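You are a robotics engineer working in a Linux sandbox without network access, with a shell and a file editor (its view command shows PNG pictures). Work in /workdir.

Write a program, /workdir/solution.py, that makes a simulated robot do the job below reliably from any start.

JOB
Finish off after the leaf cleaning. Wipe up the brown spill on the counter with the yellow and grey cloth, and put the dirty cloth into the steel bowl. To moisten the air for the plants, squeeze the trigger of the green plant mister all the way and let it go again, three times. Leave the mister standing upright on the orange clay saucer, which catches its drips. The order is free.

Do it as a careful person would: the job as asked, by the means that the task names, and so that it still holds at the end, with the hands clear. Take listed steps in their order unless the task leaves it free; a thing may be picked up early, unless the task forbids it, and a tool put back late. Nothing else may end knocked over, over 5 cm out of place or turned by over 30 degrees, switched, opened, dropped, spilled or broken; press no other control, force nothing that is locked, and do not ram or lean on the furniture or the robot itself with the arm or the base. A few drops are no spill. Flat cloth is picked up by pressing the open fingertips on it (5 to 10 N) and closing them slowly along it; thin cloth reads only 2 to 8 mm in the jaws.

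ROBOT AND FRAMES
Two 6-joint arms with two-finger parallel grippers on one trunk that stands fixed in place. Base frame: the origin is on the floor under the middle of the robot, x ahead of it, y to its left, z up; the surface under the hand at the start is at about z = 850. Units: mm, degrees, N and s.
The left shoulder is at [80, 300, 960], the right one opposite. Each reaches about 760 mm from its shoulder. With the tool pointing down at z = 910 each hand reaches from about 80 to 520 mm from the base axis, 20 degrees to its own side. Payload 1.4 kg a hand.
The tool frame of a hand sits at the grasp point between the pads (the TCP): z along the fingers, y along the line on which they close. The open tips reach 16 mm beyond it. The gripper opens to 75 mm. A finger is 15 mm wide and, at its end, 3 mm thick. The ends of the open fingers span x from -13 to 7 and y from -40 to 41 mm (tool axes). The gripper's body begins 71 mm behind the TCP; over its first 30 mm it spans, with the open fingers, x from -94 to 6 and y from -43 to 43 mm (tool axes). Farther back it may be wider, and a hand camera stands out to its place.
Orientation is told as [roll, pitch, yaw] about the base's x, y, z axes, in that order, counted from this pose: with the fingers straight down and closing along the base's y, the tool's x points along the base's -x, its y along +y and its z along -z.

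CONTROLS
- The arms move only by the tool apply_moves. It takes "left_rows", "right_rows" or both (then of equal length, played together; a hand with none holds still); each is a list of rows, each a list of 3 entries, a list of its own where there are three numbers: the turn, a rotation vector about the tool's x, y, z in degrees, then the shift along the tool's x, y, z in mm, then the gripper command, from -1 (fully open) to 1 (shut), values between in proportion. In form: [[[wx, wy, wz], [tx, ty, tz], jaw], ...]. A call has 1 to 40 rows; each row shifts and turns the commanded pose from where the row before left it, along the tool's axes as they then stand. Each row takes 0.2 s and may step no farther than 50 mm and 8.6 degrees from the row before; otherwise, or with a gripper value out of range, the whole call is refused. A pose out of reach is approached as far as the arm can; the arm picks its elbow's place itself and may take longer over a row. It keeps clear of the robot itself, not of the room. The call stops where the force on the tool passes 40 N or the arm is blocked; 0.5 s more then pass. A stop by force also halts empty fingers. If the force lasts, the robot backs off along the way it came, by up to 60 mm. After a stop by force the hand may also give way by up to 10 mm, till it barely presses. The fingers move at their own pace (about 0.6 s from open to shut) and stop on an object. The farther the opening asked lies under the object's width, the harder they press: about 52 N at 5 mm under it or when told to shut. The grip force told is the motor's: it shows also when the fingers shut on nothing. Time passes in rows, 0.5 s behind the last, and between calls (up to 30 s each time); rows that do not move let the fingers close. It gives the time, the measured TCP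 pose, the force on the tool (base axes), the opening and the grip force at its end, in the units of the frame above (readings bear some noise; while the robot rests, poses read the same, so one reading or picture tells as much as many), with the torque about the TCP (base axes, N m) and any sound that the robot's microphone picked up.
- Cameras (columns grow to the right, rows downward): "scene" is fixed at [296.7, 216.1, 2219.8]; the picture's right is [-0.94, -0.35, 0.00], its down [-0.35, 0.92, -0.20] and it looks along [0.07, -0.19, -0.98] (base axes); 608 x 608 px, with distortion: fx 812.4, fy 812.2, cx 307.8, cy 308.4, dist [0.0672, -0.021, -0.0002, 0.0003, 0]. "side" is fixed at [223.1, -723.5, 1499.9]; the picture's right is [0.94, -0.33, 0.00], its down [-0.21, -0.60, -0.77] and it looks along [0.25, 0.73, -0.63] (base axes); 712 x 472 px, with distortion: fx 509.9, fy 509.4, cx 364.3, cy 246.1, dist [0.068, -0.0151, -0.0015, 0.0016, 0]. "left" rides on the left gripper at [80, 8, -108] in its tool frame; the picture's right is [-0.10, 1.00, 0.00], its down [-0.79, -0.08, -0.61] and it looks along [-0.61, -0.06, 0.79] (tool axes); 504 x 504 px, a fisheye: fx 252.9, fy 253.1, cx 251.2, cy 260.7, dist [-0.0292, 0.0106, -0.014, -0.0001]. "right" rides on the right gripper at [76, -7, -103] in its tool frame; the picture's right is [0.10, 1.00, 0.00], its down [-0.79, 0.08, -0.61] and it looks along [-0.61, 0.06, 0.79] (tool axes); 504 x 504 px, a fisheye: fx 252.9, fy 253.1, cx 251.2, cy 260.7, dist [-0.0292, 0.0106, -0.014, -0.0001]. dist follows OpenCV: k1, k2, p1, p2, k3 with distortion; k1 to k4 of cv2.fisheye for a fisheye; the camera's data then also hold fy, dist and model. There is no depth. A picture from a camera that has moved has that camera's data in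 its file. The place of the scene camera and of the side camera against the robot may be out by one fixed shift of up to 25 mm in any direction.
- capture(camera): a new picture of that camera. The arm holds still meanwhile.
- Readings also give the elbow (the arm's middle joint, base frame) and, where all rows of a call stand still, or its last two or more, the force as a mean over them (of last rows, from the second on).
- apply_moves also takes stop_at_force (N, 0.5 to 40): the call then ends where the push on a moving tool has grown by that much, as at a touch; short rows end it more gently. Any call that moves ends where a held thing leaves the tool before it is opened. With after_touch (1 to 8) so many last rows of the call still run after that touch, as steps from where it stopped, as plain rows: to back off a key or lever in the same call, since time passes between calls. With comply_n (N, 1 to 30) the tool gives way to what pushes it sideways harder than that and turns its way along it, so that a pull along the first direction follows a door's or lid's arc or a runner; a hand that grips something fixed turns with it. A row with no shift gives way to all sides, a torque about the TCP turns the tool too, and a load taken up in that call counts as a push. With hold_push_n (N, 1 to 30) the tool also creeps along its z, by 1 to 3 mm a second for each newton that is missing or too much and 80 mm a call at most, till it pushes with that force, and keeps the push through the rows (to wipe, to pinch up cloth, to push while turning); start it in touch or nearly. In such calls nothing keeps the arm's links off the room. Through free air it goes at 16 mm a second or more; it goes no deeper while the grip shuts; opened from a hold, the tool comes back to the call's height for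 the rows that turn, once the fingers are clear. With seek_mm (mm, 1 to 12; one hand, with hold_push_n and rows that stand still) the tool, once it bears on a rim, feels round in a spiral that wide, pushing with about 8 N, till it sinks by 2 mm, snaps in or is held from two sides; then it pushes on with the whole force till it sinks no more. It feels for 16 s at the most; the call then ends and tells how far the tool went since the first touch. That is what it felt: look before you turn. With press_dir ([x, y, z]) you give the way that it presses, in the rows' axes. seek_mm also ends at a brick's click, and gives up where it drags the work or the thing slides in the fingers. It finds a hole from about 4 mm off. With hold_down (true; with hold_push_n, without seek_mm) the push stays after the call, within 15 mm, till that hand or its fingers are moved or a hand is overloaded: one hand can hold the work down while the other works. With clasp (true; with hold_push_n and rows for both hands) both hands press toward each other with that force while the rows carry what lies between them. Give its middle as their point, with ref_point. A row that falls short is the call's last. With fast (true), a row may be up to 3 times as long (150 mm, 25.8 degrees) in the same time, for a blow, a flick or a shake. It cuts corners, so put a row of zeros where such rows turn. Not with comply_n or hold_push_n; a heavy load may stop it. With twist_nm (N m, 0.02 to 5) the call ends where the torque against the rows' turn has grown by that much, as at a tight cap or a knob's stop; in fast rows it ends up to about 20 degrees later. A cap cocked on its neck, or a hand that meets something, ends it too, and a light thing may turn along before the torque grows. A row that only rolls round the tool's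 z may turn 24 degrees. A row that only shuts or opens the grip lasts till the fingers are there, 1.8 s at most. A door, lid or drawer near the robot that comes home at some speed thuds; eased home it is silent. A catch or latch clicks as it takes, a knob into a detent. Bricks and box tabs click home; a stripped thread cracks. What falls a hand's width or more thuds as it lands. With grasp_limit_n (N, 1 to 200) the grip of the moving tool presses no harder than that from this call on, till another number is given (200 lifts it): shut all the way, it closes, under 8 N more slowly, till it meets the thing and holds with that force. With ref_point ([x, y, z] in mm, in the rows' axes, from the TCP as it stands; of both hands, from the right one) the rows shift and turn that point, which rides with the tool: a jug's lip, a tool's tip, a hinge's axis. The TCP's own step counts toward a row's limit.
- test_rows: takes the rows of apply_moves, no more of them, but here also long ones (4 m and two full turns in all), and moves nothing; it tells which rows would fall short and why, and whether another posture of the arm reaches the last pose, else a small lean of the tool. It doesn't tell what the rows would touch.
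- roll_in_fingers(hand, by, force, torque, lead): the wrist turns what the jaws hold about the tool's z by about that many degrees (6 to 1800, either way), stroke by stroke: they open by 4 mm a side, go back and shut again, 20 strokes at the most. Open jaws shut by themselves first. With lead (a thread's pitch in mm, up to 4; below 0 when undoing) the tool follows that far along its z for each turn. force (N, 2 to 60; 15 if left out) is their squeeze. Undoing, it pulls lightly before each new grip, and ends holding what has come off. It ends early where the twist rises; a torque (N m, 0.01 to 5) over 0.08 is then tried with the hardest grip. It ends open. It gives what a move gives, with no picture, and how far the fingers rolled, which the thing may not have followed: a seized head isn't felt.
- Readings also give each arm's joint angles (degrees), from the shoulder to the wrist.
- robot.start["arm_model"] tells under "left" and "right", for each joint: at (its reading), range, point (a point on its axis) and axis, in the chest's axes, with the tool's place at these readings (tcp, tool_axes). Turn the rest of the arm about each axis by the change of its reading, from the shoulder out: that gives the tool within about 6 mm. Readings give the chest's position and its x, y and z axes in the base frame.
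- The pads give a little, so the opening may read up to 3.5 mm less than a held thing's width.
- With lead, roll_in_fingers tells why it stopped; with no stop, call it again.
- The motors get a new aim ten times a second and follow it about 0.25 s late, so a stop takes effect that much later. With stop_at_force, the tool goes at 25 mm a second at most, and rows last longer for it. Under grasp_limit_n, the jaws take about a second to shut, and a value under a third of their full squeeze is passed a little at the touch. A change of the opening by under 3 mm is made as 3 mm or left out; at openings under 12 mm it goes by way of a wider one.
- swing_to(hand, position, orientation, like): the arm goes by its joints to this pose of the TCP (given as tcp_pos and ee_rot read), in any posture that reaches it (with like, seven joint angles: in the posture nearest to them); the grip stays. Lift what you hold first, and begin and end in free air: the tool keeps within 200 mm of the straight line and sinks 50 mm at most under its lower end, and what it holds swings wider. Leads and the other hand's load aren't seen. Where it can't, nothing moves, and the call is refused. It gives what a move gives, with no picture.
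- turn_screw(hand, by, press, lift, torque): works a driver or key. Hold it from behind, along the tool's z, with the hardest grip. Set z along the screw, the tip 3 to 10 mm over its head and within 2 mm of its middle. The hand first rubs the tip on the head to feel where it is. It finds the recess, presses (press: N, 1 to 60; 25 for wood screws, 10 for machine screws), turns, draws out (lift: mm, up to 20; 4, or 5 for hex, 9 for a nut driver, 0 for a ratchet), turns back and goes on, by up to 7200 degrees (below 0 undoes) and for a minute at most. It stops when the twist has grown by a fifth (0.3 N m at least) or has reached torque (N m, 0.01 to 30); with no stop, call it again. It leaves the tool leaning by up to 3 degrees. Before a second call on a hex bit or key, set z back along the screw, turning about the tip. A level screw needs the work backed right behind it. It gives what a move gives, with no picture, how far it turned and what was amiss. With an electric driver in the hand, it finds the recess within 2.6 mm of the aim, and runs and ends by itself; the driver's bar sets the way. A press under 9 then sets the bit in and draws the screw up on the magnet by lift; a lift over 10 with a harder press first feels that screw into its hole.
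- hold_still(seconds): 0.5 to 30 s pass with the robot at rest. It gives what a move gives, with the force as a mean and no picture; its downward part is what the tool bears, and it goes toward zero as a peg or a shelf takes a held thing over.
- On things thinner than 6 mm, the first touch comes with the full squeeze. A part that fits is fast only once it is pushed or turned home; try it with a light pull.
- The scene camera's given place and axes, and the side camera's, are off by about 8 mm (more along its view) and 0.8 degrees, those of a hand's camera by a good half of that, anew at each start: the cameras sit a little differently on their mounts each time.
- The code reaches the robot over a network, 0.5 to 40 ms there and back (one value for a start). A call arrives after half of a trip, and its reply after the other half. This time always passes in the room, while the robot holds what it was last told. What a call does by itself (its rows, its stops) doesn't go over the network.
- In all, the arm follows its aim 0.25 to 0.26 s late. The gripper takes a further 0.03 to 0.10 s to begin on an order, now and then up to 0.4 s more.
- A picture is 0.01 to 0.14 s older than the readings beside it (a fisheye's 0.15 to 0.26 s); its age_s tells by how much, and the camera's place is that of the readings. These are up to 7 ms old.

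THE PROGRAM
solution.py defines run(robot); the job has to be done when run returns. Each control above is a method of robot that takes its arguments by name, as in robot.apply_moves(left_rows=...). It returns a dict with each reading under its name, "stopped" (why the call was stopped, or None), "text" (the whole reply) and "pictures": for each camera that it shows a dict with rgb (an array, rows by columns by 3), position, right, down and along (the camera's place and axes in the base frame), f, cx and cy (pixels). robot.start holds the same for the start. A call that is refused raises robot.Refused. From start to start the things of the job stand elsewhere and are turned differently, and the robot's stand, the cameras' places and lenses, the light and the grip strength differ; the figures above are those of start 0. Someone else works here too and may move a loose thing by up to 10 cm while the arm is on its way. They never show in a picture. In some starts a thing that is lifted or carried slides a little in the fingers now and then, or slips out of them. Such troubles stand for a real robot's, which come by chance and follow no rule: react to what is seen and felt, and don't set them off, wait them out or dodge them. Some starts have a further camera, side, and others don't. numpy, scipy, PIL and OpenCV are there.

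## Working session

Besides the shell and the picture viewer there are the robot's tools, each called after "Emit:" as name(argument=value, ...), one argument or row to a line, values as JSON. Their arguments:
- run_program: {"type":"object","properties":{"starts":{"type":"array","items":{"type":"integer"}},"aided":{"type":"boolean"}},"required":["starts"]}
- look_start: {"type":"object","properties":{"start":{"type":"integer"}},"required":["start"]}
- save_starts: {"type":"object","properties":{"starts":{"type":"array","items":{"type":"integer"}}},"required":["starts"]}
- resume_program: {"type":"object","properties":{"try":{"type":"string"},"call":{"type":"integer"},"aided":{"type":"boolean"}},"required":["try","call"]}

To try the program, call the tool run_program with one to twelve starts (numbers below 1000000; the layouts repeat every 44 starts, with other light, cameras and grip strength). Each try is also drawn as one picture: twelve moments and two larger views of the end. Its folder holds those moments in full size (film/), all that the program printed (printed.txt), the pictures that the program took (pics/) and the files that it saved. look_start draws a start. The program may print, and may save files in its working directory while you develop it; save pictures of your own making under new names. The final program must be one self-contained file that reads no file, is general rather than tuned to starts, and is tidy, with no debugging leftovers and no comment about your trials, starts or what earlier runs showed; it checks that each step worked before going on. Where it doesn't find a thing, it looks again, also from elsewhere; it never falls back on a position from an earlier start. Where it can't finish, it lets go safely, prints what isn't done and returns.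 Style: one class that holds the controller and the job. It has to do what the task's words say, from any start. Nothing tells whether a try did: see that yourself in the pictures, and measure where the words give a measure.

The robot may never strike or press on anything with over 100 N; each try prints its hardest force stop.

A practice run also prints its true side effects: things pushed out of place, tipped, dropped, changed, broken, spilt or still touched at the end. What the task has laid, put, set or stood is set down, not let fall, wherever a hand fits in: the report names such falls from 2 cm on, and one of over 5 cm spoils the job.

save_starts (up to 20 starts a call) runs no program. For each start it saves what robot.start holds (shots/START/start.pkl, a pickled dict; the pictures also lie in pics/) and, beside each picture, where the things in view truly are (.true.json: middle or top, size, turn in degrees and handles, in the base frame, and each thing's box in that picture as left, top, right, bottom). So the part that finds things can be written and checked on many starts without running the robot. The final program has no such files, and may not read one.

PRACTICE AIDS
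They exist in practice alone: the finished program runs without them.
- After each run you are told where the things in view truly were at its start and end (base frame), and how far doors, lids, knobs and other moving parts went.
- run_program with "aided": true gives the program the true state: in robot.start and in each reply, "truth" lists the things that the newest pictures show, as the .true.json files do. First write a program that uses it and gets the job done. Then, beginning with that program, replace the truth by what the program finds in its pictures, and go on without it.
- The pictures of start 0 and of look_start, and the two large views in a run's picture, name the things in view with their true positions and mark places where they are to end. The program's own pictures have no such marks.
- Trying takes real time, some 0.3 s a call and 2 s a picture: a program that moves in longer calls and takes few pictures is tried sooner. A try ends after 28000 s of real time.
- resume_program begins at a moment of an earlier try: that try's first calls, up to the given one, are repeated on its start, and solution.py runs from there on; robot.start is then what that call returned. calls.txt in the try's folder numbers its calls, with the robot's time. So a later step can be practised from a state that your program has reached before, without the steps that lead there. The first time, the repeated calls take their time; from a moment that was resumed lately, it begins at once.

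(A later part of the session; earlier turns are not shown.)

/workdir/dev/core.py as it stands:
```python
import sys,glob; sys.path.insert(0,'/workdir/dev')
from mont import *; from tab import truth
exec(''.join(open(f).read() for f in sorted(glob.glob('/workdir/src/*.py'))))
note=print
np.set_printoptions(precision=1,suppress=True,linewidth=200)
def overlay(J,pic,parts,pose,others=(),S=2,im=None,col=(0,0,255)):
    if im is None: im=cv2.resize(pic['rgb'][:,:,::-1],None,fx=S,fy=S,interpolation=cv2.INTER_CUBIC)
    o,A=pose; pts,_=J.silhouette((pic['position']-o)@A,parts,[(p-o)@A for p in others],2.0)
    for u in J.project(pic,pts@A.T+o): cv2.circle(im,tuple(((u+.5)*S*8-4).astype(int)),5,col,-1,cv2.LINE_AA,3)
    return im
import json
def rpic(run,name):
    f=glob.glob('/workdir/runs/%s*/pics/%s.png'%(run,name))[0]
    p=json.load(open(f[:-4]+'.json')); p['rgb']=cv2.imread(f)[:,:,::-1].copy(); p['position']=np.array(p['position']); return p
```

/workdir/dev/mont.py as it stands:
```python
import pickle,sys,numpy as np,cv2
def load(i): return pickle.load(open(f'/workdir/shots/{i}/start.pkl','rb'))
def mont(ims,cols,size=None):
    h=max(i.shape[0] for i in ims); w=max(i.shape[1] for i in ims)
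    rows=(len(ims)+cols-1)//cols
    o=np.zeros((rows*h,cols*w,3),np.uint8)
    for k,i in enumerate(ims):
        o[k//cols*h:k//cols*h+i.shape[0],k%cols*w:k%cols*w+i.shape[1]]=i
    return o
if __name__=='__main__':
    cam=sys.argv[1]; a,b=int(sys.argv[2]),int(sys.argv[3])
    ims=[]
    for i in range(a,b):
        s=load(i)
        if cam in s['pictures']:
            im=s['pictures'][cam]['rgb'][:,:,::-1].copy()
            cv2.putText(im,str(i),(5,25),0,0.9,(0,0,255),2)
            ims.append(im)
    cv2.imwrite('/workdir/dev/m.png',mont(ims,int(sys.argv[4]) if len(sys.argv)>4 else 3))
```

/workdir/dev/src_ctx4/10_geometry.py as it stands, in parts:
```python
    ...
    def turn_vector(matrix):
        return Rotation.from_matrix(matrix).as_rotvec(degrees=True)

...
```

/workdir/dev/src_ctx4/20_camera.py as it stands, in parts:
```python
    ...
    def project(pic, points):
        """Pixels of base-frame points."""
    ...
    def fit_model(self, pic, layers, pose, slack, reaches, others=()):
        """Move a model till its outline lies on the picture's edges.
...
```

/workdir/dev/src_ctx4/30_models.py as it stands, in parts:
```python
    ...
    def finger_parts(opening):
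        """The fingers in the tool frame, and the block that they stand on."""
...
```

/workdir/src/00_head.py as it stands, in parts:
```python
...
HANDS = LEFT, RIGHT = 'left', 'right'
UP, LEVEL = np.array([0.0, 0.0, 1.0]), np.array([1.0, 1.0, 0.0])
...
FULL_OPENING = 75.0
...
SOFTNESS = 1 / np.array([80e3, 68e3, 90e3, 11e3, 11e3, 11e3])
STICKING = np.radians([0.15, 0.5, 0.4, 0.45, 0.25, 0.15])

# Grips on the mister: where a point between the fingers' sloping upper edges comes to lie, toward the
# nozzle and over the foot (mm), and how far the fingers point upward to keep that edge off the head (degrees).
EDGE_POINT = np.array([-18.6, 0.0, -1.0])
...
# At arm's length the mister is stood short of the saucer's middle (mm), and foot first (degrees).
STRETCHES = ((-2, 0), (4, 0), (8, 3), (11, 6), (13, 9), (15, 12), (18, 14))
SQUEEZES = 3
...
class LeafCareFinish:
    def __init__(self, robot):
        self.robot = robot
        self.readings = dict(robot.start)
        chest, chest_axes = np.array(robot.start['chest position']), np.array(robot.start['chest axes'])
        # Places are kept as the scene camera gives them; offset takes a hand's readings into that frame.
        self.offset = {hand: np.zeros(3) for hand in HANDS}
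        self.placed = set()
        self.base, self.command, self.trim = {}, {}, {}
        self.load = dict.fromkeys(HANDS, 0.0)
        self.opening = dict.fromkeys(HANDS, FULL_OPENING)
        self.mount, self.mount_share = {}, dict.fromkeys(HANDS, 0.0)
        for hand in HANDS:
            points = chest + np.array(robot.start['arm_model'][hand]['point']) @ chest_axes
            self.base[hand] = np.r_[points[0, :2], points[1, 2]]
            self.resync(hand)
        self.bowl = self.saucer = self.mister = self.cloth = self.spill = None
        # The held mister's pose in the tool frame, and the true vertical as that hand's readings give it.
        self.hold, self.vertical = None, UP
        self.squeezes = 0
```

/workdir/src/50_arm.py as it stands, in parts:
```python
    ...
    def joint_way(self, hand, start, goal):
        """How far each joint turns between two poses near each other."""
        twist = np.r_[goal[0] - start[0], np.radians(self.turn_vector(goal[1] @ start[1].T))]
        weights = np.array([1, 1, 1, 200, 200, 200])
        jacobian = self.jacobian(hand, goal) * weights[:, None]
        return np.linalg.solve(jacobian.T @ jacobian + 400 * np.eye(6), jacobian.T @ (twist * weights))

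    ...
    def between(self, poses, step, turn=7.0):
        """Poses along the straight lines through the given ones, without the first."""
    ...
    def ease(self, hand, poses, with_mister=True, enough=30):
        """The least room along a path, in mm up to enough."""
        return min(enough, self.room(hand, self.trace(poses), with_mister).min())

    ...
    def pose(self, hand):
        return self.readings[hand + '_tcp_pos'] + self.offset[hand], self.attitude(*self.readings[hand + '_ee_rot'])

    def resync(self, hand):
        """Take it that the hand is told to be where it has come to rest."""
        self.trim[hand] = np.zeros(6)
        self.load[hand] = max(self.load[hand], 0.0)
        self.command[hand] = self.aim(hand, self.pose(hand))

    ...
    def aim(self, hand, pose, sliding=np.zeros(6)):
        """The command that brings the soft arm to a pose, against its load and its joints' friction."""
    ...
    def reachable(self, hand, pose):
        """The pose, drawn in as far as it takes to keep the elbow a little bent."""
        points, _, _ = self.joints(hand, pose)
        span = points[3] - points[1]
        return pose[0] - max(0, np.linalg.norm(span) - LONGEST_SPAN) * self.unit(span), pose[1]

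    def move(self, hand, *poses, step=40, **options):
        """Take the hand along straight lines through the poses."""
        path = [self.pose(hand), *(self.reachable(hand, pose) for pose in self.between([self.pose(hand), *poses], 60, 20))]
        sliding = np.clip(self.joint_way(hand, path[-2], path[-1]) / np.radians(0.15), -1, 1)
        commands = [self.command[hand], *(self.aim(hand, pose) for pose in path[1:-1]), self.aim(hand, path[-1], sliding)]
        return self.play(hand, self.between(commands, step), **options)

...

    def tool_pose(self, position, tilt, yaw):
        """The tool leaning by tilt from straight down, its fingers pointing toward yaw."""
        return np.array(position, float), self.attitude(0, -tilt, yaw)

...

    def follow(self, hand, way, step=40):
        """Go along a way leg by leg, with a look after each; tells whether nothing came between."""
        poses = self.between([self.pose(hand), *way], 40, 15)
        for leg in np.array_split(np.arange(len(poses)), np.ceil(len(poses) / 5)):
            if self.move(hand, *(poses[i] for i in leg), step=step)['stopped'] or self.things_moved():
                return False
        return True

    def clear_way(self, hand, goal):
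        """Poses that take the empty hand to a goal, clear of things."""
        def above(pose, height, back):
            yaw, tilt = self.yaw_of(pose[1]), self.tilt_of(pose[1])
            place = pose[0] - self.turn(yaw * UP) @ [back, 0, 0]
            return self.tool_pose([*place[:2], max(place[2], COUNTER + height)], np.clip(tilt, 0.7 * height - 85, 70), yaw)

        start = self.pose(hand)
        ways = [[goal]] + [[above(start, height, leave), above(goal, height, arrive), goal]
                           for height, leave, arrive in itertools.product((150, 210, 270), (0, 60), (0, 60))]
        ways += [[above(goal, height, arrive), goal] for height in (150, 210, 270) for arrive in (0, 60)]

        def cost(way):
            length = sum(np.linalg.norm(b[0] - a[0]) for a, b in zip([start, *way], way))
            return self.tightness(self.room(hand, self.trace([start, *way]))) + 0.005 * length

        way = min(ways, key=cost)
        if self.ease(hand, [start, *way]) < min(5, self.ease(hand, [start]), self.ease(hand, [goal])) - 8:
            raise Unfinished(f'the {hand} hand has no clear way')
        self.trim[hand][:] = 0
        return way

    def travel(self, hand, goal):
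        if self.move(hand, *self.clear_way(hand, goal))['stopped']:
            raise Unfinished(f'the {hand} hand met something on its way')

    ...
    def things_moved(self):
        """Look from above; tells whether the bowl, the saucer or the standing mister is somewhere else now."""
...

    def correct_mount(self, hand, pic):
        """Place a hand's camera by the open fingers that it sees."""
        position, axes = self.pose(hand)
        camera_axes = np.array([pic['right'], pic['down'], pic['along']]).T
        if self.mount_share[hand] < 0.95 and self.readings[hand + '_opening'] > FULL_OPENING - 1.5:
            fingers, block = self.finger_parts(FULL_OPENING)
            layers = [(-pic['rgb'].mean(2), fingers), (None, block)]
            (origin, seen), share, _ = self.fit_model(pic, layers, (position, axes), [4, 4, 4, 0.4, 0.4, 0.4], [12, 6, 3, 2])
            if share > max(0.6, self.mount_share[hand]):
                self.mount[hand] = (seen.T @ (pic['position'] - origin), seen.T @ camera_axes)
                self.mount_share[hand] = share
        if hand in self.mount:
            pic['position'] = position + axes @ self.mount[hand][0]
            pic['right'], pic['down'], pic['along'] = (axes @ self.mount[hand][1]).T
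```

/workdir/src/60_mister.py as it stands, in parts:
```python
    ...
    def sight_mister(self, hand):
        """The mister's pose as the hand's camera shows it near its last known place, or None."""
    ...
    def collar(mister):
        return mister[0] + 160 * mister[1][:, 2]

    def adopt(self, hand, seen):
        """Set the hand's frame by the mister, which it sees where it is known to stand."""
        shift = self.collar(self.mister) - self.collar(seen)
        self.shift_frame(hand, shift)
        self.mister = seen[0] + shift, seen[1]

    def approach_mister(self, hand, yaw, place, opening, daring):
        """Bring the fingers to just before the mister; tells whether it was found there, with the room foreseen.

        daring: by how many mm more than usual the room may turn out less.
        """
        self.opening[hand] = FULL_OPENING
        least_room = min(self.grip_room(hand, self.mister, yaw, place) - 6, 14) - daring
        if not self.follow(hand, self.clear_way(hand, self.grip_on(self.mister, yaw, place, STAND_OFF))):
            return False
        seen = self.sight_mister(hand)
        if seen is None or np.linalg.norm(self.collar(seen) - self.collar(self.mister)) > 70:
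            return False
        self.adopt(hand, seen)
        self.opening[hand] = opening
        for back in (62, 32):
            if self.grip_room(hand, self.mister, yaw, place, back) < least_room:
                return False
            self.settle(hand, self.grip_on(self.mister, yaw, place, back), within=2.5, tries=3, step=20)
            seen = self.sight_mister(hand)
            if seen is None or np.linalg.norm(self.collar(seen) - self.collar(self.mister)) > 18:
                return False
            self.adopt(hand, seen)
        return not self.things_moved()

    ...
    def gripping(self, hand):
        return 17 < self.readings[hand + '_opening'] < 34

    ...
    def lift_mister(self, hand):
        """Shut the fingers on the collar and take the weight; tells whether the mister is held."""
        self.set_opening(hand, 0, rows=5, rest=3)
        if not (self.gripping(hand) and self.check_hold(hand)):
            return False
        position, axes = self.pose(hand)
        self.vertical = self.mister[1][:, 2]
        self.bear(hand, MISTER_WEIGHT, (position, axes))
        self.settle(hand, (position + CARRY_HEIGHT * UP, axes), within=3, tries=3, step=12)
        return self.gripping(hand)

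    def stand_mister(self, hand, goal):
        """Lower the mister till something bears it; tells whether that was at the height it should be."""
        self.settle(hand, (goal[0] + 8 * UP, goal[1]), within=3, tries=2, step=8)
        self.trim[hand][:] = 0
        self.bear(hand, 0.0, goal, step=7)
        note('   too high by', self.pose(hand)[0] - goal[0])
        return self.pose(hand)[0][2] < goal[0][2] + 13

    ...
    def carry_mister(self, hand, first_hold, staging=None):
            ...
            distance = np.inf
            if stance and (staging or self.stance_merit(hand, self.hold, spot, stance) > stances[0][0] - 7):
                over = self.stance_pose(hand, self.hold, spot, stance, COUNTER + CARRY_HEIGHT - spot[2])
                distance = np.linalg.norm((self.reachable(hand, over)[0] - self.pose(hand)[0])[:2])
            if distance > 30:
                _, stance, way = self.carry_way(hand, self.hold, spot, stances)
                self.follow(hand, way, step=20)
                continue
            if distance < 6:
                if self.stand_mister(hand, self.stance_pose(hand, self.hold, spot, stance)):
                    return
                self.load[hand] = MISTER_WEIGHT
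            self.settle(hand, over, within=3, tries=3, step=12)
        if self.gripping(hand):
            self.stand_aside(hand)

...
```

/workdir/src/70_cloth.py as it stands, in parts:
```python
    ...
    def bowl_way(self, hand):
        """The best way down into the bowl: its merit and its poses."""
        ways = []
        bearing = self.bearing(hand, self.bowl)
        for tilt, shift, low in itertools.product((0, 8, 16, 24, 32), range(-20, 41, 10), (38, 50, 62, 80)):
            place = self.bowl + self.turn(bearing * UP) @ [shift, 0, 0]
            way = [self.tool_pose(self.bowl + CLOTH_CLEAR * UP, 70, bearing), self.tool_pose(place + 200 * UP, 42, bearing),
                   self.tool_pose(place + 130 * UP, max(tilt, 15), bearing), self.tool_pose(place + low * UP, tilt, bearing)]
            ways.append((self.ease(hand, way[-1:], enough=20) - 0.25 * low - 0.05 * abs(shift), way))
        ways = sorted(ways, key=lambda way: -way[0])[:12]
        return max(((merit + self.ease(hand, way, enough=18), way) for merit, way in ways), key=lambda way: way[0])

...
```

View /workdir/dev/m.png

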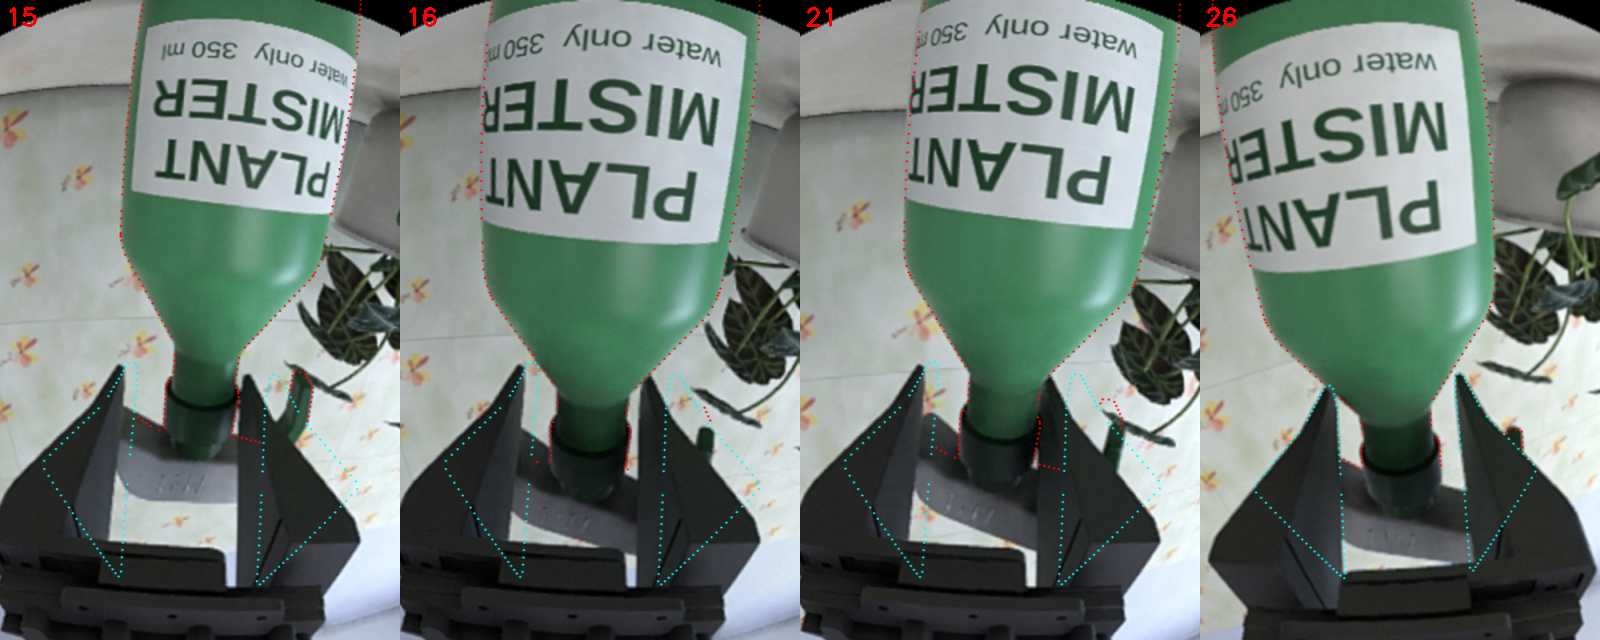

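```bash
cd /workdir && cat > dev/mt.py <<'E'
exec(open('/workdir/dev/core.py').read())
import pickle,os
class R: pass
# mount fit in each open-finger hand picture of runs
ims=[]
for d in sorted(sum((glob.glob('/workdir/runs/%s*'%a) for a in sys.argv[1:]),[])):
    L=pickle.load(open(d+'/log.pkl','rb')); r=R(); r.start=load(0); J=LeafCareFinish(r)
    for h in HANDS:
        caps=[i for i,(k,kw,r) in enumerate(L) if k=='capture' and kw['camera']==h]
        fs=sorted(glob.glob(d+'/pics/*%s.png'%h)); fs=fs[len(fs)-len(caps):]; out=[]
        for f,i in zip(fs,caps):
            J.readings.update(L[i-1][2])
            if J.readings[h+'_opening']<73.5: continue
            p=json.load(open(f[:-4]+'.json')); p['rgb']=cv2.imread(f)[:,:,::-1].copy(); p['position']=np.array(p['position'])
            J.mount={}; J.mount_share[h]=0; q=dict(p); J.correct_mount(h,q); P,A=J.pose(h)
            tip=P+A@[0,0,15]; out.append('%s:%.2f%s'%(f.split('/')[-1][:3],J.mount_share[h],(J.project(q,tip)-J.project(p,tip)).round().astype(int)))
        print(os.path.basename(d),h[0],' '.join(out[:3]+out[-2:]))
E
OMP_NUM_THREADS=1 python dev/mt.py 019 018 | cut -c1-200
```

```text
018_start33 l 009:1.00[4 1] 013:1.00[4 2] 017:0.93[4 2] 057:0.70[4 1] 116:0.82[5 1]
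018_start33 r 067:0.91[8 0] 142:0.64[8 0] 067:0.91[8 0] 142:0.64[8 0]
018_start36 l 009:0.96[ -8 -11] 015:1.00[ -9 -11] 020:1.00[ -8 -11] 040:1.00[ -8 -11] 146:0.91[ -9 -12]
018_start36 r 051:1.00[ 4 -6] 094:0.96[ 4 -7] 172:0.65[ 4 -6] 094:0.96[ 4 -7] 172:0.65[ 4 -6]
018_start41 l 009:1.00[-4 -7] 013:1.00[-5 -7] 017:0.93[-5 -7] 068:1.00[-5 -6] 170:0.93[-3 -8]
018_start41 r 116:1.00[3 1] 196:0.84[3 1] 116:1.00[3 1] 196:0.84[3 1]
018_start42 l 009:1.00[1 1] 012:1.00[1 1] 016:0.93[1 1] 058:1.00[1 0] 159:0.82[0 0]
018_start42 r 105:1.00[-11   2] 186:1.00[-11   3] 105:1.00[-11   2] 186:1.00[-11   3]
019_start0 l 013:1.00[-5  4] 016:1.00[-5  4] 020:0.91[-6  3] 139:0.93[-5  3] 186:0.86[-6  2]
019_start0 r 076:0.00[0 0] 082:0.00[0 0] 218:0.00[0 0] 218:0.00[0 0] 222:0.00[0 0]
019_start18 l 014:1.00[-2 -3] 017:1.00[-3 -3] 021:0.89[-2 -4] 056:0.71[-2 -3] 128:0.91[-3 -4]
019_start18 r 071:1.00[-3 -8] 160:0.94[-4 -8] 071:1.00[-3 -8] 160:0.94[-4 -8]
019_start23 l 014:1.00[ 1 -3] 017:1.00[ 1 -3] 021:0.91[ 1 -3] 063:0.71[ 1 -3] 137:0.84[ 0 -4]
019_start23 r 079:1.00[ 1 14] 169:0.00[0 0] 079:1.00[ 1 14] 169:0.00[0 0]
019_start27 l 014:1.00[ 3 -2] 017:1.00[ 3 -2] 021:0.91[ 3 -2] 125:0.95[ 4 -1] 129:0.93[ 4 -2]
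019_start27 r 062:1.00[3 0] 161:0.80[2 0] 062:1.00[3 0] 161:0.80[2 0]
019_start36 l 011:0.96[ -8 -10] 014:1.00[ -9 -10] 018:0.91[ -8 -11] 064:1.00[ -9 -11] 171:0.93[-10 -13]
019_start36 r 116:0.98[ 4 -7] 203:1.00[ 5 -6] 116:0.98[ 4 -7] 203:1.00[ 5 -6]
019_start37 l 013:1.00[-7 -3] 016:1.00[-6 -3] 021:0.91[-7 -3] 052:0.75[-7 -4] 131:0.89[-5 -4]
019_start37 r 067:0.98[-6  0] 163:0.79[-6  0] 067:0.98[-6  0] 163:0.79[-6  0]
019_start41 l 013:1.00[-5 -7] 017:1.00[-5 -7] 021:0.91[-5 -6] 062:1.00[-5 -7] 186:0.94[-3 -7]
019_start41 r 114:1.00[3 1] 218:0.78[3 1] 114:1.00[3 1] 218:0.78[3 1]
019_start9 l 013:1.00[ 2 -2] 016:1.00[ 2 -1] 020:0.89[ 2 -2] 050:0.71[ 3 -2] 123:0.89[ 2 -3]
019_start9 r 066:1.00[-10   7] 155:1.00[-10   6] 066:1.00[-10   7] 155:1.00[-10   6]
```

```bash
cd /workdir && python - <<'E'
def sub(f,a,b):
    s=open(f).read(); assert s.count(a)==1,(f,a,s.count(a)); open(f,'w').write(s.replace(a,b))
A,M,C,J,H='src/50_arm.py','src/60_mister.py','src/70_cloth.py','src/80_job.py','src/00_head.py'
s=open(A).read()
a=s.index('    def resync'); b=s.index('    def aim')
s=s[:a]+'''    def lag(self, hand):
        return np.linalg.norm(self.command[hand][0] - self.pose(hand)[0])

    def send(self, hand, commands, openings):
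        rows = [[self.turn_vector(axes.T @ next_axes).tolist(), (axes.T @ (next_position - position)).tolist(),
                 float(np.clip(1 - 2 * opening / FULL_OPENING, -1, 1))]
                for (position, axes), (next_position, next_axes), opening
                in zip([self.command[hand], *commands], commands, openings)]
        reply = self.robot.apply_moves(**{hand + '_rows': rows})
        self.readings.update(reply)
        self.command[hand], self.opening[hand] = commands[-1], openings[-1]
        return reply

    def play(self, hand, commands, openings=None):
        """Send the hand through these commanded poses, a row each; returns the last reply."""
        openings = [self.opening[hand]] * len(commands) if openings is None else openings
        for first in range(0, len(commands), 40):
            reply = self.send(hand, commands[first:first + 40], openings[first:first + 40])
            if reply['stopped'] or 'out of reach' in reply['text']:
                self.resync(hand, reply['stopped'] or '')
                break
        return reply

    def resync(self, hand, stop):
        """Take it that the hand is told to be where it has come to rest."""
        self.trim[hand][:] = 0
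        if self.load[hand] < 1 or 'left the tool' in stop:
            self.load[hand] = 0.0
        if stop and self.load[hand]:
            # A stop lets the arm sink under its load, perhaps onto something, so the load is taken up again first.
            position, axes = self.command[hand] = self.pose(hand)
            commands = self.between([(position, axes), self.aim(hand, (position + 10 * UP, axes))], 25)
            self.send(hand, commands, [self.opening[hand]] * len(commands))
        self.command[hand] = self.aim(hand, self.pose(hand))

'''+s[b:]
a=s.index('    def move('); b=s.index('    def tool_pose')
s=s[:a]+'''    def move(self, hand, *poses, step=40):
        """Take the hand along straight lines through the poses; tells whether it went unhindered."""
        path = [self.pose(hand), *(self.reachable(hand, pose) for pose in self.between([self.pose(hand), *poses], 60, 20))]
        sliding = np.clip(self.joint_way(hand, path[-2], path[-1]) / np.radians(0.15), -1, 1)
        commands = [self.command[hand], *(self.aim(hand, pose) for pose in path[1:-1]), self.aim(hand, path[-1], sliding)]
        return not self.play(hand, self.between(commands, step))['stopped']

    def learn_trim(self, hand, pose):
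        """Correct the next commands for how far the hand has come to rest from this pose."""
        rest = self.joint_way(hand, self.pose(hand), self.reachable(hand, pose))
        self.trim[hand] += 0.7 * rest / max(1, abs(rest).max() / 0.025)

    def settle(self, hand, pose, within=1.5, tries=4, step=40):
        """Move to a pose and correct what is left."""
        pose = self.reachable(hand, pose)
        for _ in range(tries):
            if not self.move(hand, pose, step=step) or np.linalg.norm(self.pose(hand)[0] - pose[0]) < within:
                return
            self.learn_trim(hand, pose)
            if self.lag(hand) > LONGEST_LAG:
                return

    def set_opening(self, hand, opening, rows=1, rest=0):
        """Open or shut the fingers on the spot; tells whether that went unhindered."""
        openings = [*np.linspace(self.opening[hand], opening, rows + 1)[1:], *[opening] * rest]
        return not self.play(hand, [self.command[hand]] * len(openings), openings)['stopped']

'''+s[b:]
a=s.index('    def follow('); b=s.index('    def clear_way')
s=s[:a]+'''    def follow(self, hand, way, step=40):
        """Go along a way leg by leg, with a look after each; tells whether nothing came between."""
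        poses = self.between([self.pose(hand), *way], step, 15)
        for leg in np.array_split(np.arange(len(poses)), np.ceil(len(poses) / 6)):
            if not self.move(hand, *(poses[i] for i in leg), step=step) or self.things_moved():
                return False
            if self.load[hand]:
                self.learn_trim(hand, poses[leg[-1]])
        return True

'''+s[b:]
s=s.replace("        if self.move(hand, *self.clear_way(hand, goal))['stopped']:","        if not self.move(hand, *self.clear_way(hand, goal)):")
a=s.index('    def correct_mount')
s=s[:a]+'''    def correct_mount(self, hand, pic):
        """Place a hand's camera by the open fingers that it sees."""
        position, axes = self.pose(hand)
        camera_axes = np.array([pic['right'], pic['down'], pic['along']]).T
        fingers, block = self.finger_parts(FULL_OPENING)
        layers = [(-pic['rgb'].mean(2), fingers), (None, block)]
        for shift in itertools.product((0, -8, 8), repeat=2):
            if self.mount_share[hand] > 0.95 or self.readings[hand + '_opening'] < FULL_OPENING - 1.5:
                break
            (origin, seen), share, _ = self.fit_model(pic, layers, (position + camera_axes[:, :2] @ shift, axes),
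                                                      [4, 4, 4, 0.4, 0.4, 0.4], [12, 6, 3, 2])
            if share > max(0.6, self.mount_share[hand]):
                self.mount[hand] = (seen.T @ (pic['position'] - origin), seen.T @ camera_axes)
                self.mount_share[hand] = share
        if hand in self.mount:
            pic['position'] = position + axes @ self.mount[hand][0]
            pic['right'], pic['down'], pic['along'] = (axes @ self.mount[hand][1]).T
'''
open(A,'w').write(s)
sub(H,'''            self.resync(hand)
''','''            self.command[hand], self.trim[hand] = self.pose(hand), np.zeros(6)
''')
sub(H,"STICKING = np.radians([0.15, 0.5, 0.4, 0.45, 0.25, 0.15])\n","STICKING = np.radians([0.15, 0.5, 0.4, 0.45, 0.25, 0.15])\n# A hand that trails its command by more than this (mm) counts as blocked if a step doesn't move it.\nLONGEST_LAG = 55.0\n")
sub(H,"((-2, 0), (4, 0), (8, 3), (11, 6), (13, 9), (15, 12), (18, 14))","((-3, 0), (2, 0), (5, 3), (7, 6), (10, 9), (13, 12), (17, 14))")
sub(M,'''            seen = self.sight_mister(hand)
            if seen is None:
                return False
            self.adopt(hand, seen)
        return False
''','''            seen = self.sight_mister(hand)
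            if seen is None or np.linalg.norm(self.collar(seen) - self.collar(self.mister)) > 8:
                return False
            self.adopt(hand, seen)
        return False
''')
sub(M,"self.settle(hand, (goal[0] + 8 * UP, goal[1]), within=3, tries=2, step=8)","self.settle(hand, (goal[0] + 8 * UP, goal[1]), within=3, tries=2, step=14)")
sub(M,"            if distance < 6:","            if distance < (6 if self.lag(hand) < LONGEST_LAG else 10):")
sub(M,"self.settle(hand, over, within=3, tries=3, step=12)","self.settle(hand, over, within=3, tries=3, step=20)")
sub(M,"axes), within=3, tries=3, step=12)\n        return self.gripping(hand)","axes), within=3, tries=3, step=16)\n        return self.gripping(hand)")
sub(C,"(38, 50, 62, 80)","(45, 55, 65, 80)")
sub(C,"self.ease(hand, way[-1:], enough=20) - 0.25 * low","self.ease(hand, way[-1:], enough=32) - 0.3 * low")
sub(C,"self.ease(hand, way, enough=18)","self.ease(hand, way, enough=25)")
E
cat > dev/mt0.py <<'E'
exec(open('/workdir/dev/core.py').read())
class R: pass
out=[]
for i in range(44):
    s=load(i); r=R(); r.start=s; J=LeafCareFinish(r)
    for h in HANDS:
        p=dict(s['pictures'][h]); p['position']=np.array(p['position']); q=dict(p); J.correct_mount(h,q); P,A=J.pose(h); tip=P+A@[0,0,15]
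        out.append('%d%s %.2f%s'%(i,h[0],J.mount_share[h],(J.project(q,tip)-J.project(p,tip)).round().astype(int)))
print('; '.join(out))
E
OMP_NUM_THREADS=1 python dev/mt0.py; OMP_NUM_THREADS=1 python dev/mt.py 019_start0 019_start23 | cut -c1-200
```

```text
0l 1.00[-5  3]; 0r 1.00[-13   0]; 1l 1.00[4 9]; 1r 1.00[-5  0]; 2l 1.00[  2 -12]; 2r 1.00[1 1]; 3l 1.00[3 6]; 3r 1.00[-12  -4]; 4l 1.00[-1 -6]; 4r 1.00[ 5 -2]; 5l 1.00[-3  0]; 5r 1.00[3 2]; 6l 1.00[-4 -3]; 6r 1.00[3 0]; 7l 1.00[-1 -2]; 7r 1.00[-5 -3]; 8l 0.98[ 1 -3]; 8r 1.00[4 8]; 9l 1.00[ 2 -2]; 9r 1.00[-10   6]; 10l 1.00[-3 -4]; 10r 1.00[ 3 -2]; 11l 1.00[  5 -10]; 11r 1.00[ 5 -1]; 12l 1.00[-1  1]; 12r 1.00[-4  0]; 13l 1.00[-1  4]; 13r 1.00[0 4]; 14l 0.98[-1 -4]; 14r 1.00[-5 -3]; 15l 1.00[ 2 -8]; 15r 1.00[ -2 -10]; 16l 0.96[ 0 -3]; 16r 1.00[-6 -2]; 17l 1.00[ 1 -1]; 17r 1.00[ 2 -5]; 18l 1.00[-2 -4]; 18r 1.00[-4 -9]; 19l 0.98[-8 -3]; 19r 1.00[-4 -6]; 20l 0.98[ 4 -6]; 20r 1.00[-1  0]; 21l 1.00[ 4 -3]; 21r 1.00[-1 -1]; 22l 1.00[-1 -5]; 22r 1.00[-3 -3]; 23l 1.00[ 1 -5]; 23r 1.00[ 2 14]; 24l 0.96[4 2]; 24r 1.00[-6  4]; 25l 1.00[-7 -6]; 25r 1.00[-11  -1]; 26l 1.00[-3 -4]; 26r 0.96[-9  3]; 27l 1.00[4 0]; 27r 1.00[ 2 -1]; 28l 1.00[0 1]; 28r 1.00[-4  4]; 29l 0.98[-1  1]; 29r 1.00[2 0]; 30l 0.98[ 1 -5]; 30r 0.98[-1  9]; 31l 1.00[-8  1]; 31r 1.00[-5  3]; 32l 0.96[-1  1]; 32r 1.00[ 2 -1]; 33l 0.91[4 2]; 33r 1.00[ 8 -1]; 34l 1.00[0 0]; 34r 1.00[-1  2]; 35l 1.00[-3  3]; 35r 1.00[-8 10]; 36l 1.00[ -8 -11]; 36r 1.00[ 4 -7]; 37l 0.98[-6 -3]; 37r 1.00[-6  0]; 38l 1.00[-6  4]; 38r 1.00[4 6]; 39l 1.00[ 2 -5]; 39r 1.00[-9  1]; 40l 1.00[ 1 -2]; 40r 1.00[ 0 -1]; 41l 0.98[-4 -5]; 41r 0.85[3 1]; 42l 1.00[1 2]; 42r 0.98[-11   2]; 43l 0.93[ 7 -2]; 43r 1.00[1 1]
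019_start0 l 013:1.00[-5  4] 016:1.00[-5  4] 020:0.91[-6  3] 139:0.93[-5  3] 186:0.88[-6  2]
019_start0 r 076:1.00[-13   0] 082:1.00[-13   0] 218:0.96[-13   0] 218:0.96[-13   0] 222:0.89[-13   0]
019_start23 l 014:1.00[ 1 -3] 017:1.00[ 1 -3] 021:0.91[ 1 -3] 063:0.73[ 1 -3] 137:0.84[ 0 -4]
019_start23 r 079:1.00[ 1 14] 169:0.00[0 0] 079:1.00[ 1 14] 169:0.00[0 0]
```

```bash
cd /workdir && ls && wc -l src/*.py && cat dev/b.sh && cat src/00_head.py src/10_geometry.py src/20_camera.py
```

```text
__pycache__
dev
pics
runs
shots
solution.py
src
start0
   86 src/00_head.py
   36 src/10_geometry.py
  128 src/20_camera.py
   32 src/30_models.py
  130 src/40_find.py
  341 src/50_arm.py
  382 src/60_mister.py
  212 src/70_cloth.py
   34 src/80_job.py
    4 src/90_run.py
 1385 total
#!/bin/sh
cd /workdir; cat src/[0-8]*.py dev/dbg.py ${1:-dev/e.py} > solution.py; python -m py_compile solution.py
"""Mist the air, stand the mister on its saucer, wipe up the spill and put the cloth in the bowl."""
import itertools

import cv2
import numpy as np
from scipy import ndimage, optimize
from scipy.spatial import ConvexHull
from scipy.spatial.transform import Rotation

HANDS = LEFT, RIGHT = 'left', 'right'
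UP, LEVEL = np.array([0.0, 0.0, 1.0]), np.array([1.0, 1.0, 0.0])

# The things of the job (mm).
COUNTER = 850.0
BOWL_RADIUS, BOWL_HEIGHT = 130.0, 125.0
SAUCER_RADIUS, SAUCER_HEIGHT, SAUCER_FLOOR = 75.0, 28.0, 8.0
BOTTLE_RADIUS = 33.0

# The part of the counter that is searched, as a grid of x and y.
PLAN_STEP = 2.5
PLAN = np.stack(np.meshgrid(np.arange(170, 1020, PLAN_STEP), np.arange(-570, 520, PLAN_STEP), indexing='ij'), -1)

# Pictures.
FISHEYE_RIM = 1.06
EDGE_FLOOR = 2.0

# The arm and its hand (mm). A finger section is its z, its least x and its thickness.
SHOULDER_OFFSET, UPPER_ARM, FOREARM, WRIST_LINK = 20.0, 264.0, 252.3, 74.0
LONGEST_SPAN = UPPER_ARM + FOREARM - 2.5
WRIST_TO_TCP = np.array([44.0, 0.0, 166.3])
FINGER_SECTIONS = ((15.1, -5.2, 2.8), (-9, -25.3, 6.4), (-36, -45.4, 17.5))
FULL_OPENING = 75.0
HAND_BALLS = np.array(
    [(80, 0, -108, 24), (52, 0, -113, 12), (28, 0, -117, 12), (-44, 0, -122, 33), (-95, 0, -166, 38)]
    + [(x, y, -86, 15) for x in (-82, -57, -31, -6) for y in (-31, 0, 31)]
    + [(x, y, z, 12) for x, z in ((-3, -55), (-28, -55), (-53, -60), (-3, -30), (-28, -30)) for y in (-40, 0, 40)]
    + [(-3, y, 4, 12) for y in (-30, 0, 30)], float)
ARM_RADII = np.array([33] * 7 + [72] + [33] * 7 + [42] + [40] * 8, float)
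SOFTNESS = 1 / np.array([80e3, 68e3, 90e3, 11e3, 11e3, 11e3])
STICKING = np.radians([0.15, 0.5, 0.4, 0.45, 0.25, 0.15])
# A hand that trails its command by more than this (mm) counts as blocked if a step doesn't move it.
LONGEST_LAG = 55.0

# Grips on the mister: where a point between the fingers' sloping upper edges comes to lie, toward the
# nozzle and over the foot (mm), and how far the fingers point upward to keep that edge off the head (degrees).
EDGE_POINT = np.array([-18.6, 0.0, -1.0])
TRIGGER_GRIP = (16.0, 170.5, 15.0)
COLLAR_GRIPS = ((0.0, 167.0, 0.0), (0.0, 166.0, -6.0))
COLLAR_OPENING = 46.0
STAND_OFF = 120.0
MISTER_WEIGHT = 3.6
CARRY_HEIGHT = 45.0
# At arm's length the mister is stood short of the saucer's middle (mm), and foot first (degrees).
STRETCHES = ((-3, 0), (2, 0), (5, 3), (7, 6), (10, 9), (13, 12), (17, 14))
SQUEEZES = 3

# Handling the cloth: heights of the TCP over the counter (mm) and forces (N).
CLOTH_TOUCH, CLOTH_HOVER, CLOTH_CLEAR = 20.0, 100.0, 310.0
PINCH_FORCE, WIPE_FORCE, CLOTH_WEIGHT = 7.0, 3.5, 0.3


class Unfinished(Exception):
    """A step could not be done."""


class LeafCareFinish:
    def __init__(self, robot):
        self.robot = robot
        self.readings = dict(robot.start)
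        chest, chest_axes = np.array(robot.start['chest position']), np.array(robot.start['chest axes'])
        # Places are kept as the scene camera gives them; offset takes a hand's readings into that frame.
        self.offset = {hand: np.zeros(3) for hand in HANDS}
        self.placed = set()
        self.base, self.command, self.trim = {}, {}, {}
        self.load = dict.fromkeys(HANDS, 0.0)
        self.opening = dict.fromkeys(HANDS, FULL_OPENING)
        self.mount, self.mount_share = {}, dict.fromkeys(HANDS, 0.0)
        for hand in HANDS:
            points = chest + np.array(robot.start['arm_model'][hand]['point']) @ chest_axes
            self.base[hand] = np.r_[points[0, :2], points[1, 2]]
            self.command[hand], self.trim[hand] = self.pose(hand), np.zeros(6)
        self.bowl = self.saucer = self.mister = self.cloth = self.spill = None
        # The held mister's pose in the tool frame, and the true vertical as that hand's readings give it.
        self.hold, self.vertical = None, UP
        self.squeezes = 0

    # ----------------------------------------------------------------- geometry

    @staticmethod
    def unit(vectors):
        vectors = np.asarray(vectors, float)
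        return vectors / np.maximum(np.linalg.norm(vectors, axis=-1, keepdims=True), 1e-9)

    @staticmethod
    def dot(a, b):
        return (a * b).sum(-1, keepdims=True)

    @staticmethod
    def turn(vector):
        """Rotation matrix of a rotation vector in degrees."""
        return Rotation.from_rotvec(np.asarray(vector, float), degrees=True).as_matrix()

    @staticmethod
    def turn_vector(matrix):
        return Rotation.from_matrix(matrix).as_rotvec(degrees=True)

    @staticmethod
    def attitude(roll, pitch, yaw):
        """Tool axes (as columns) for an orientation as the robot tells it."""
        return Rotation.from_euler('xyz', [roll, pitch, yaw], degrees=True).as_matrix() @ np.diag([-1.0, 1, -1])

    @staticmethod
    def lathe(profile, count=24):
        """Corners of a round part with this (height, radius) profile."""
        angles = np.arange(count) * 2 * np.pi / count
        return np.vstack([np.c_[r * np.cos(angles), r * np.sin(angles), np.full(count, h)] for h, r in profile])

    @staticmethod
    def prism(profile, half_width):
        """Corners of a flat-sided part with this (x, z) profile."""
        return np.array([[x, side * half_width, z] for x, z in profile for side in (-1, 1)], float)

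    # ------------------------------------------------------------------ cameras

    @staticmethod
    def project(pic, points):
        """Pixels of base-frame points."""
        axes = np.array([pic['right'], pic['down'], pic['along']])
        x, y, z = np.moveaxis((np.asarray(points, float) - pic['position']) @ axes.T, -1, 0)
        k = pic.get('dist', np.zeros(5))
        if pic.get('model') == 'fisheye':
            radius = np.maximum(np.hypot(x, y), 1e-9)
            angle = np.minimum(np.arctan2(radius, z), 1.35)
            gain = angle * np.polyval([k[3], k[2], k[1], k[0], 1], angle ** 2) / radius
            u, v = x * gain, y * gain
        else:
            a, b = x / np.maximum(z, 1), y / np.maximum(z, 1)
            r2 = np.minimum(a * a + b * b, 2.0)
            gain = np.polyval([k[4], k[1], k[0], 1], r2)
            u = a * gain + 2 * k[2] * a * b + k[3] * (r2 + 2 * a * a)
            v = b * gain + 2 * k[3] * a * b + k[2] * (r2 + 2 * b * b)
        return np.stack([pic['cx'] + pic['f'] * u, pic['cy'] + pic.get('fy', pic['f']) * v], -1)

    @staticmethod
    def in_view(pic, pixels, margin=2):
        """Which pixels lie in the lit part of the picture."""
        rows, columns = pic['rgb'].shape[:2]
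        u, v = pixels[..., 0], pixels[..., 1]
        seen = (u > margin) & (v > margin) & (u < columns - 1 - margin) & (v < rows - 1 - margin)
        if pic.get('model') == 'fisheye':
            seen &= np.hypot(u - pic['cx'], v - pic['cy']) < FISHEYE_RIM * pic['f'] - margin
        return seen

    @staticmethod
    def sample(image, pixels):
        """Bilinear values of a one-channel image."""
        return ndimage.map_coordinates(image, [pixels[..., 1], pixels[..., 0]], order=1, mode='nearest')

    @classmethod
    def silhouette(cls, eye, parts, others=(), spacing=3.0):
        """Points round the union of convex parts as seen from eye, and the edge's direction at each.

        Stretches that overlap one of the other parts are left out.
        """
        ahead = cls.unit(np.vstack(parts).mean(0) - eye)
        across = cls.unit(np.cross(ahead, np.eye(3)[np.argmin(abs(ahead))]))
        plane = np.array([across, np.cross(ahead, across)]).T

        def flat(points):
            return (points - eye) @ plane / np.maximum((points - eye) @ ahead, 5)[:, None]

        hulls = [ConvexHull(flat(part)) for part in [*parts, *others]]
        found = []
        for part, hull in zip(parts, hulls):
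            loop = part[np.r_[hull.vertices, hull.vertices[0]]]
            steps = np.diff(loop, axis=0)
            ends = np.cumsum(np.linalg.norm(steps, axis=1))
            marks = np.arange(spacing / 2, ends[-1], spacing)
            index = np.searchsorted(ends, marks)
            along = cls.unit(steps[index])
            points = loop[index + 1] - along * (ends[index] - marks)[:, None]
            slack = 1.0 / np.linalg.norm(points - eye, axis=1)
            free = np.ones(len(points), bool)
            for other in hulls:
                if other is not hull:
                    free &= (flat(points) @ other.equations[:, :2].T + other.equations[:, 2]).max(1) > slack
            found.append(np.hstack([points, along])[free])
        found = np.vstack(found)
        return found[:, :3], found[:, 3:]

    def edge_profiles(self, pic, image, points, along, reach):
        """How sharply the image falls outward across the edges, up to reach pixels off them."""
        pixels = self.project(pic, points)
        tangent = self.unit(self.project(pic, points + 0.5 * along) - pixels)
        normal = np.c_[tangent[:, 1], -tangent[:, 0]]
        offsets = np.arange(-reach - 2, reach + 2.01, 0.5)
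        grid = pixels[:, None] + offsets[:, None] * normal[:, None]
        values = sum(self.sample(image, grid + side * tangent[:, None]) for side in (-1, 0, 1)) / 3
        fall = -2 * ndimage.gaussian_filter1d(values, 1.6, axis=1, order=1, mode='nearest')
        return pixels, normal, offsets[3:-3], (fall * self.in_view(pic, grid, 4))[:, 3:-3]

    def fit_model(self, pic, layers, pose, slack, reaches, others=()):
        """Move a model till its outline lies on the picture's edges.

        layers: pairs of an image and the convex parts that are bright in it.
        slack: how far the pose may plausibly be off (mm along, degrees about the base's axes).
        others: base-frame parts that may hide the model.
        Returns the pose, the share of the outline that found its edge, and their strength.
        """
        slack = np.asarray(slack, float)

        def moved(x):
            return pose[0] + x[:3] * slack[:3], self.turn(x[3:] * slack[3:]) @ pose[1]

        def misses(x):
            origin, axes = moved(x)
            return ((self.project(pic, model @ axes.T + origin) - goal) * normal).sum(1)

        x = np.zeros(6)
        for reach in reaches:
            origin, axes = moved(x)
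            eye = (pic['position'] - origin) @ axes
            found = []
            for image, parts in layers:
                if image is None:
                    continue
                rest = [part for _, more in layers if more is not parts for part in more]
                rest += [(part - origin) @ axes for part in others]
                points, along = self.silhouette(eye, parts, rest)
                pixels, normal, offsets, fall = self.edge_profiles(
                    pic, image, points @ axes.T + origin, along @ axes.T, reach)
                best = 1 + np.argmax((fall * (1 - 0.4 * (offsets / reach) ** 2))[:, 1:-1], axis=1)
                before, peak, after = (fall[np.arange(len(best)), best + i] for i in (-1, 0, 1))
                fine = np.clip(0.25 * (after - before) / np.maximum(2 * peak - before - after, 1e-6), -0.5, 0.5)
                goal = pixels + (offsets[best] + fine)[:, None] * normal
                found.append(np.c_[points, goal, normal, peak][self.in_view(pic, pixels, 5)])
            found = np.vstack(found)
            if len(found) < 12:
                return pose, 0.0, 0.0
            model, goal, normal, peak = found[:, :3], found[:, 3:5], found[:, 5:7], found[:, 7]
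            trust = np.clip(peak / max(0.5 * np.percentile(peak, 75), EDGE_FLOOR), 0, 1)
            for _ in range(4):
                miss = misses(x)
                weight = trust / (1 + (miss / (0.3 * reach)) ** 2)
                jacobian = np.array([misses(x + 1e-3 * step) - miss for step in np.eye(6)]).T / 1e-3
                x -= np.linalg.solve(jacobian.T @ (weight[:, None] * jacobian) + np.eye(6),
                                     jacobian.T @ (weight * miss) + x)
        good = (abs(misses(x)) < 1.2) & (peak > EDGE_FLOOR)
        return moved(x), good.mean(), float((peak * good).mean())
```

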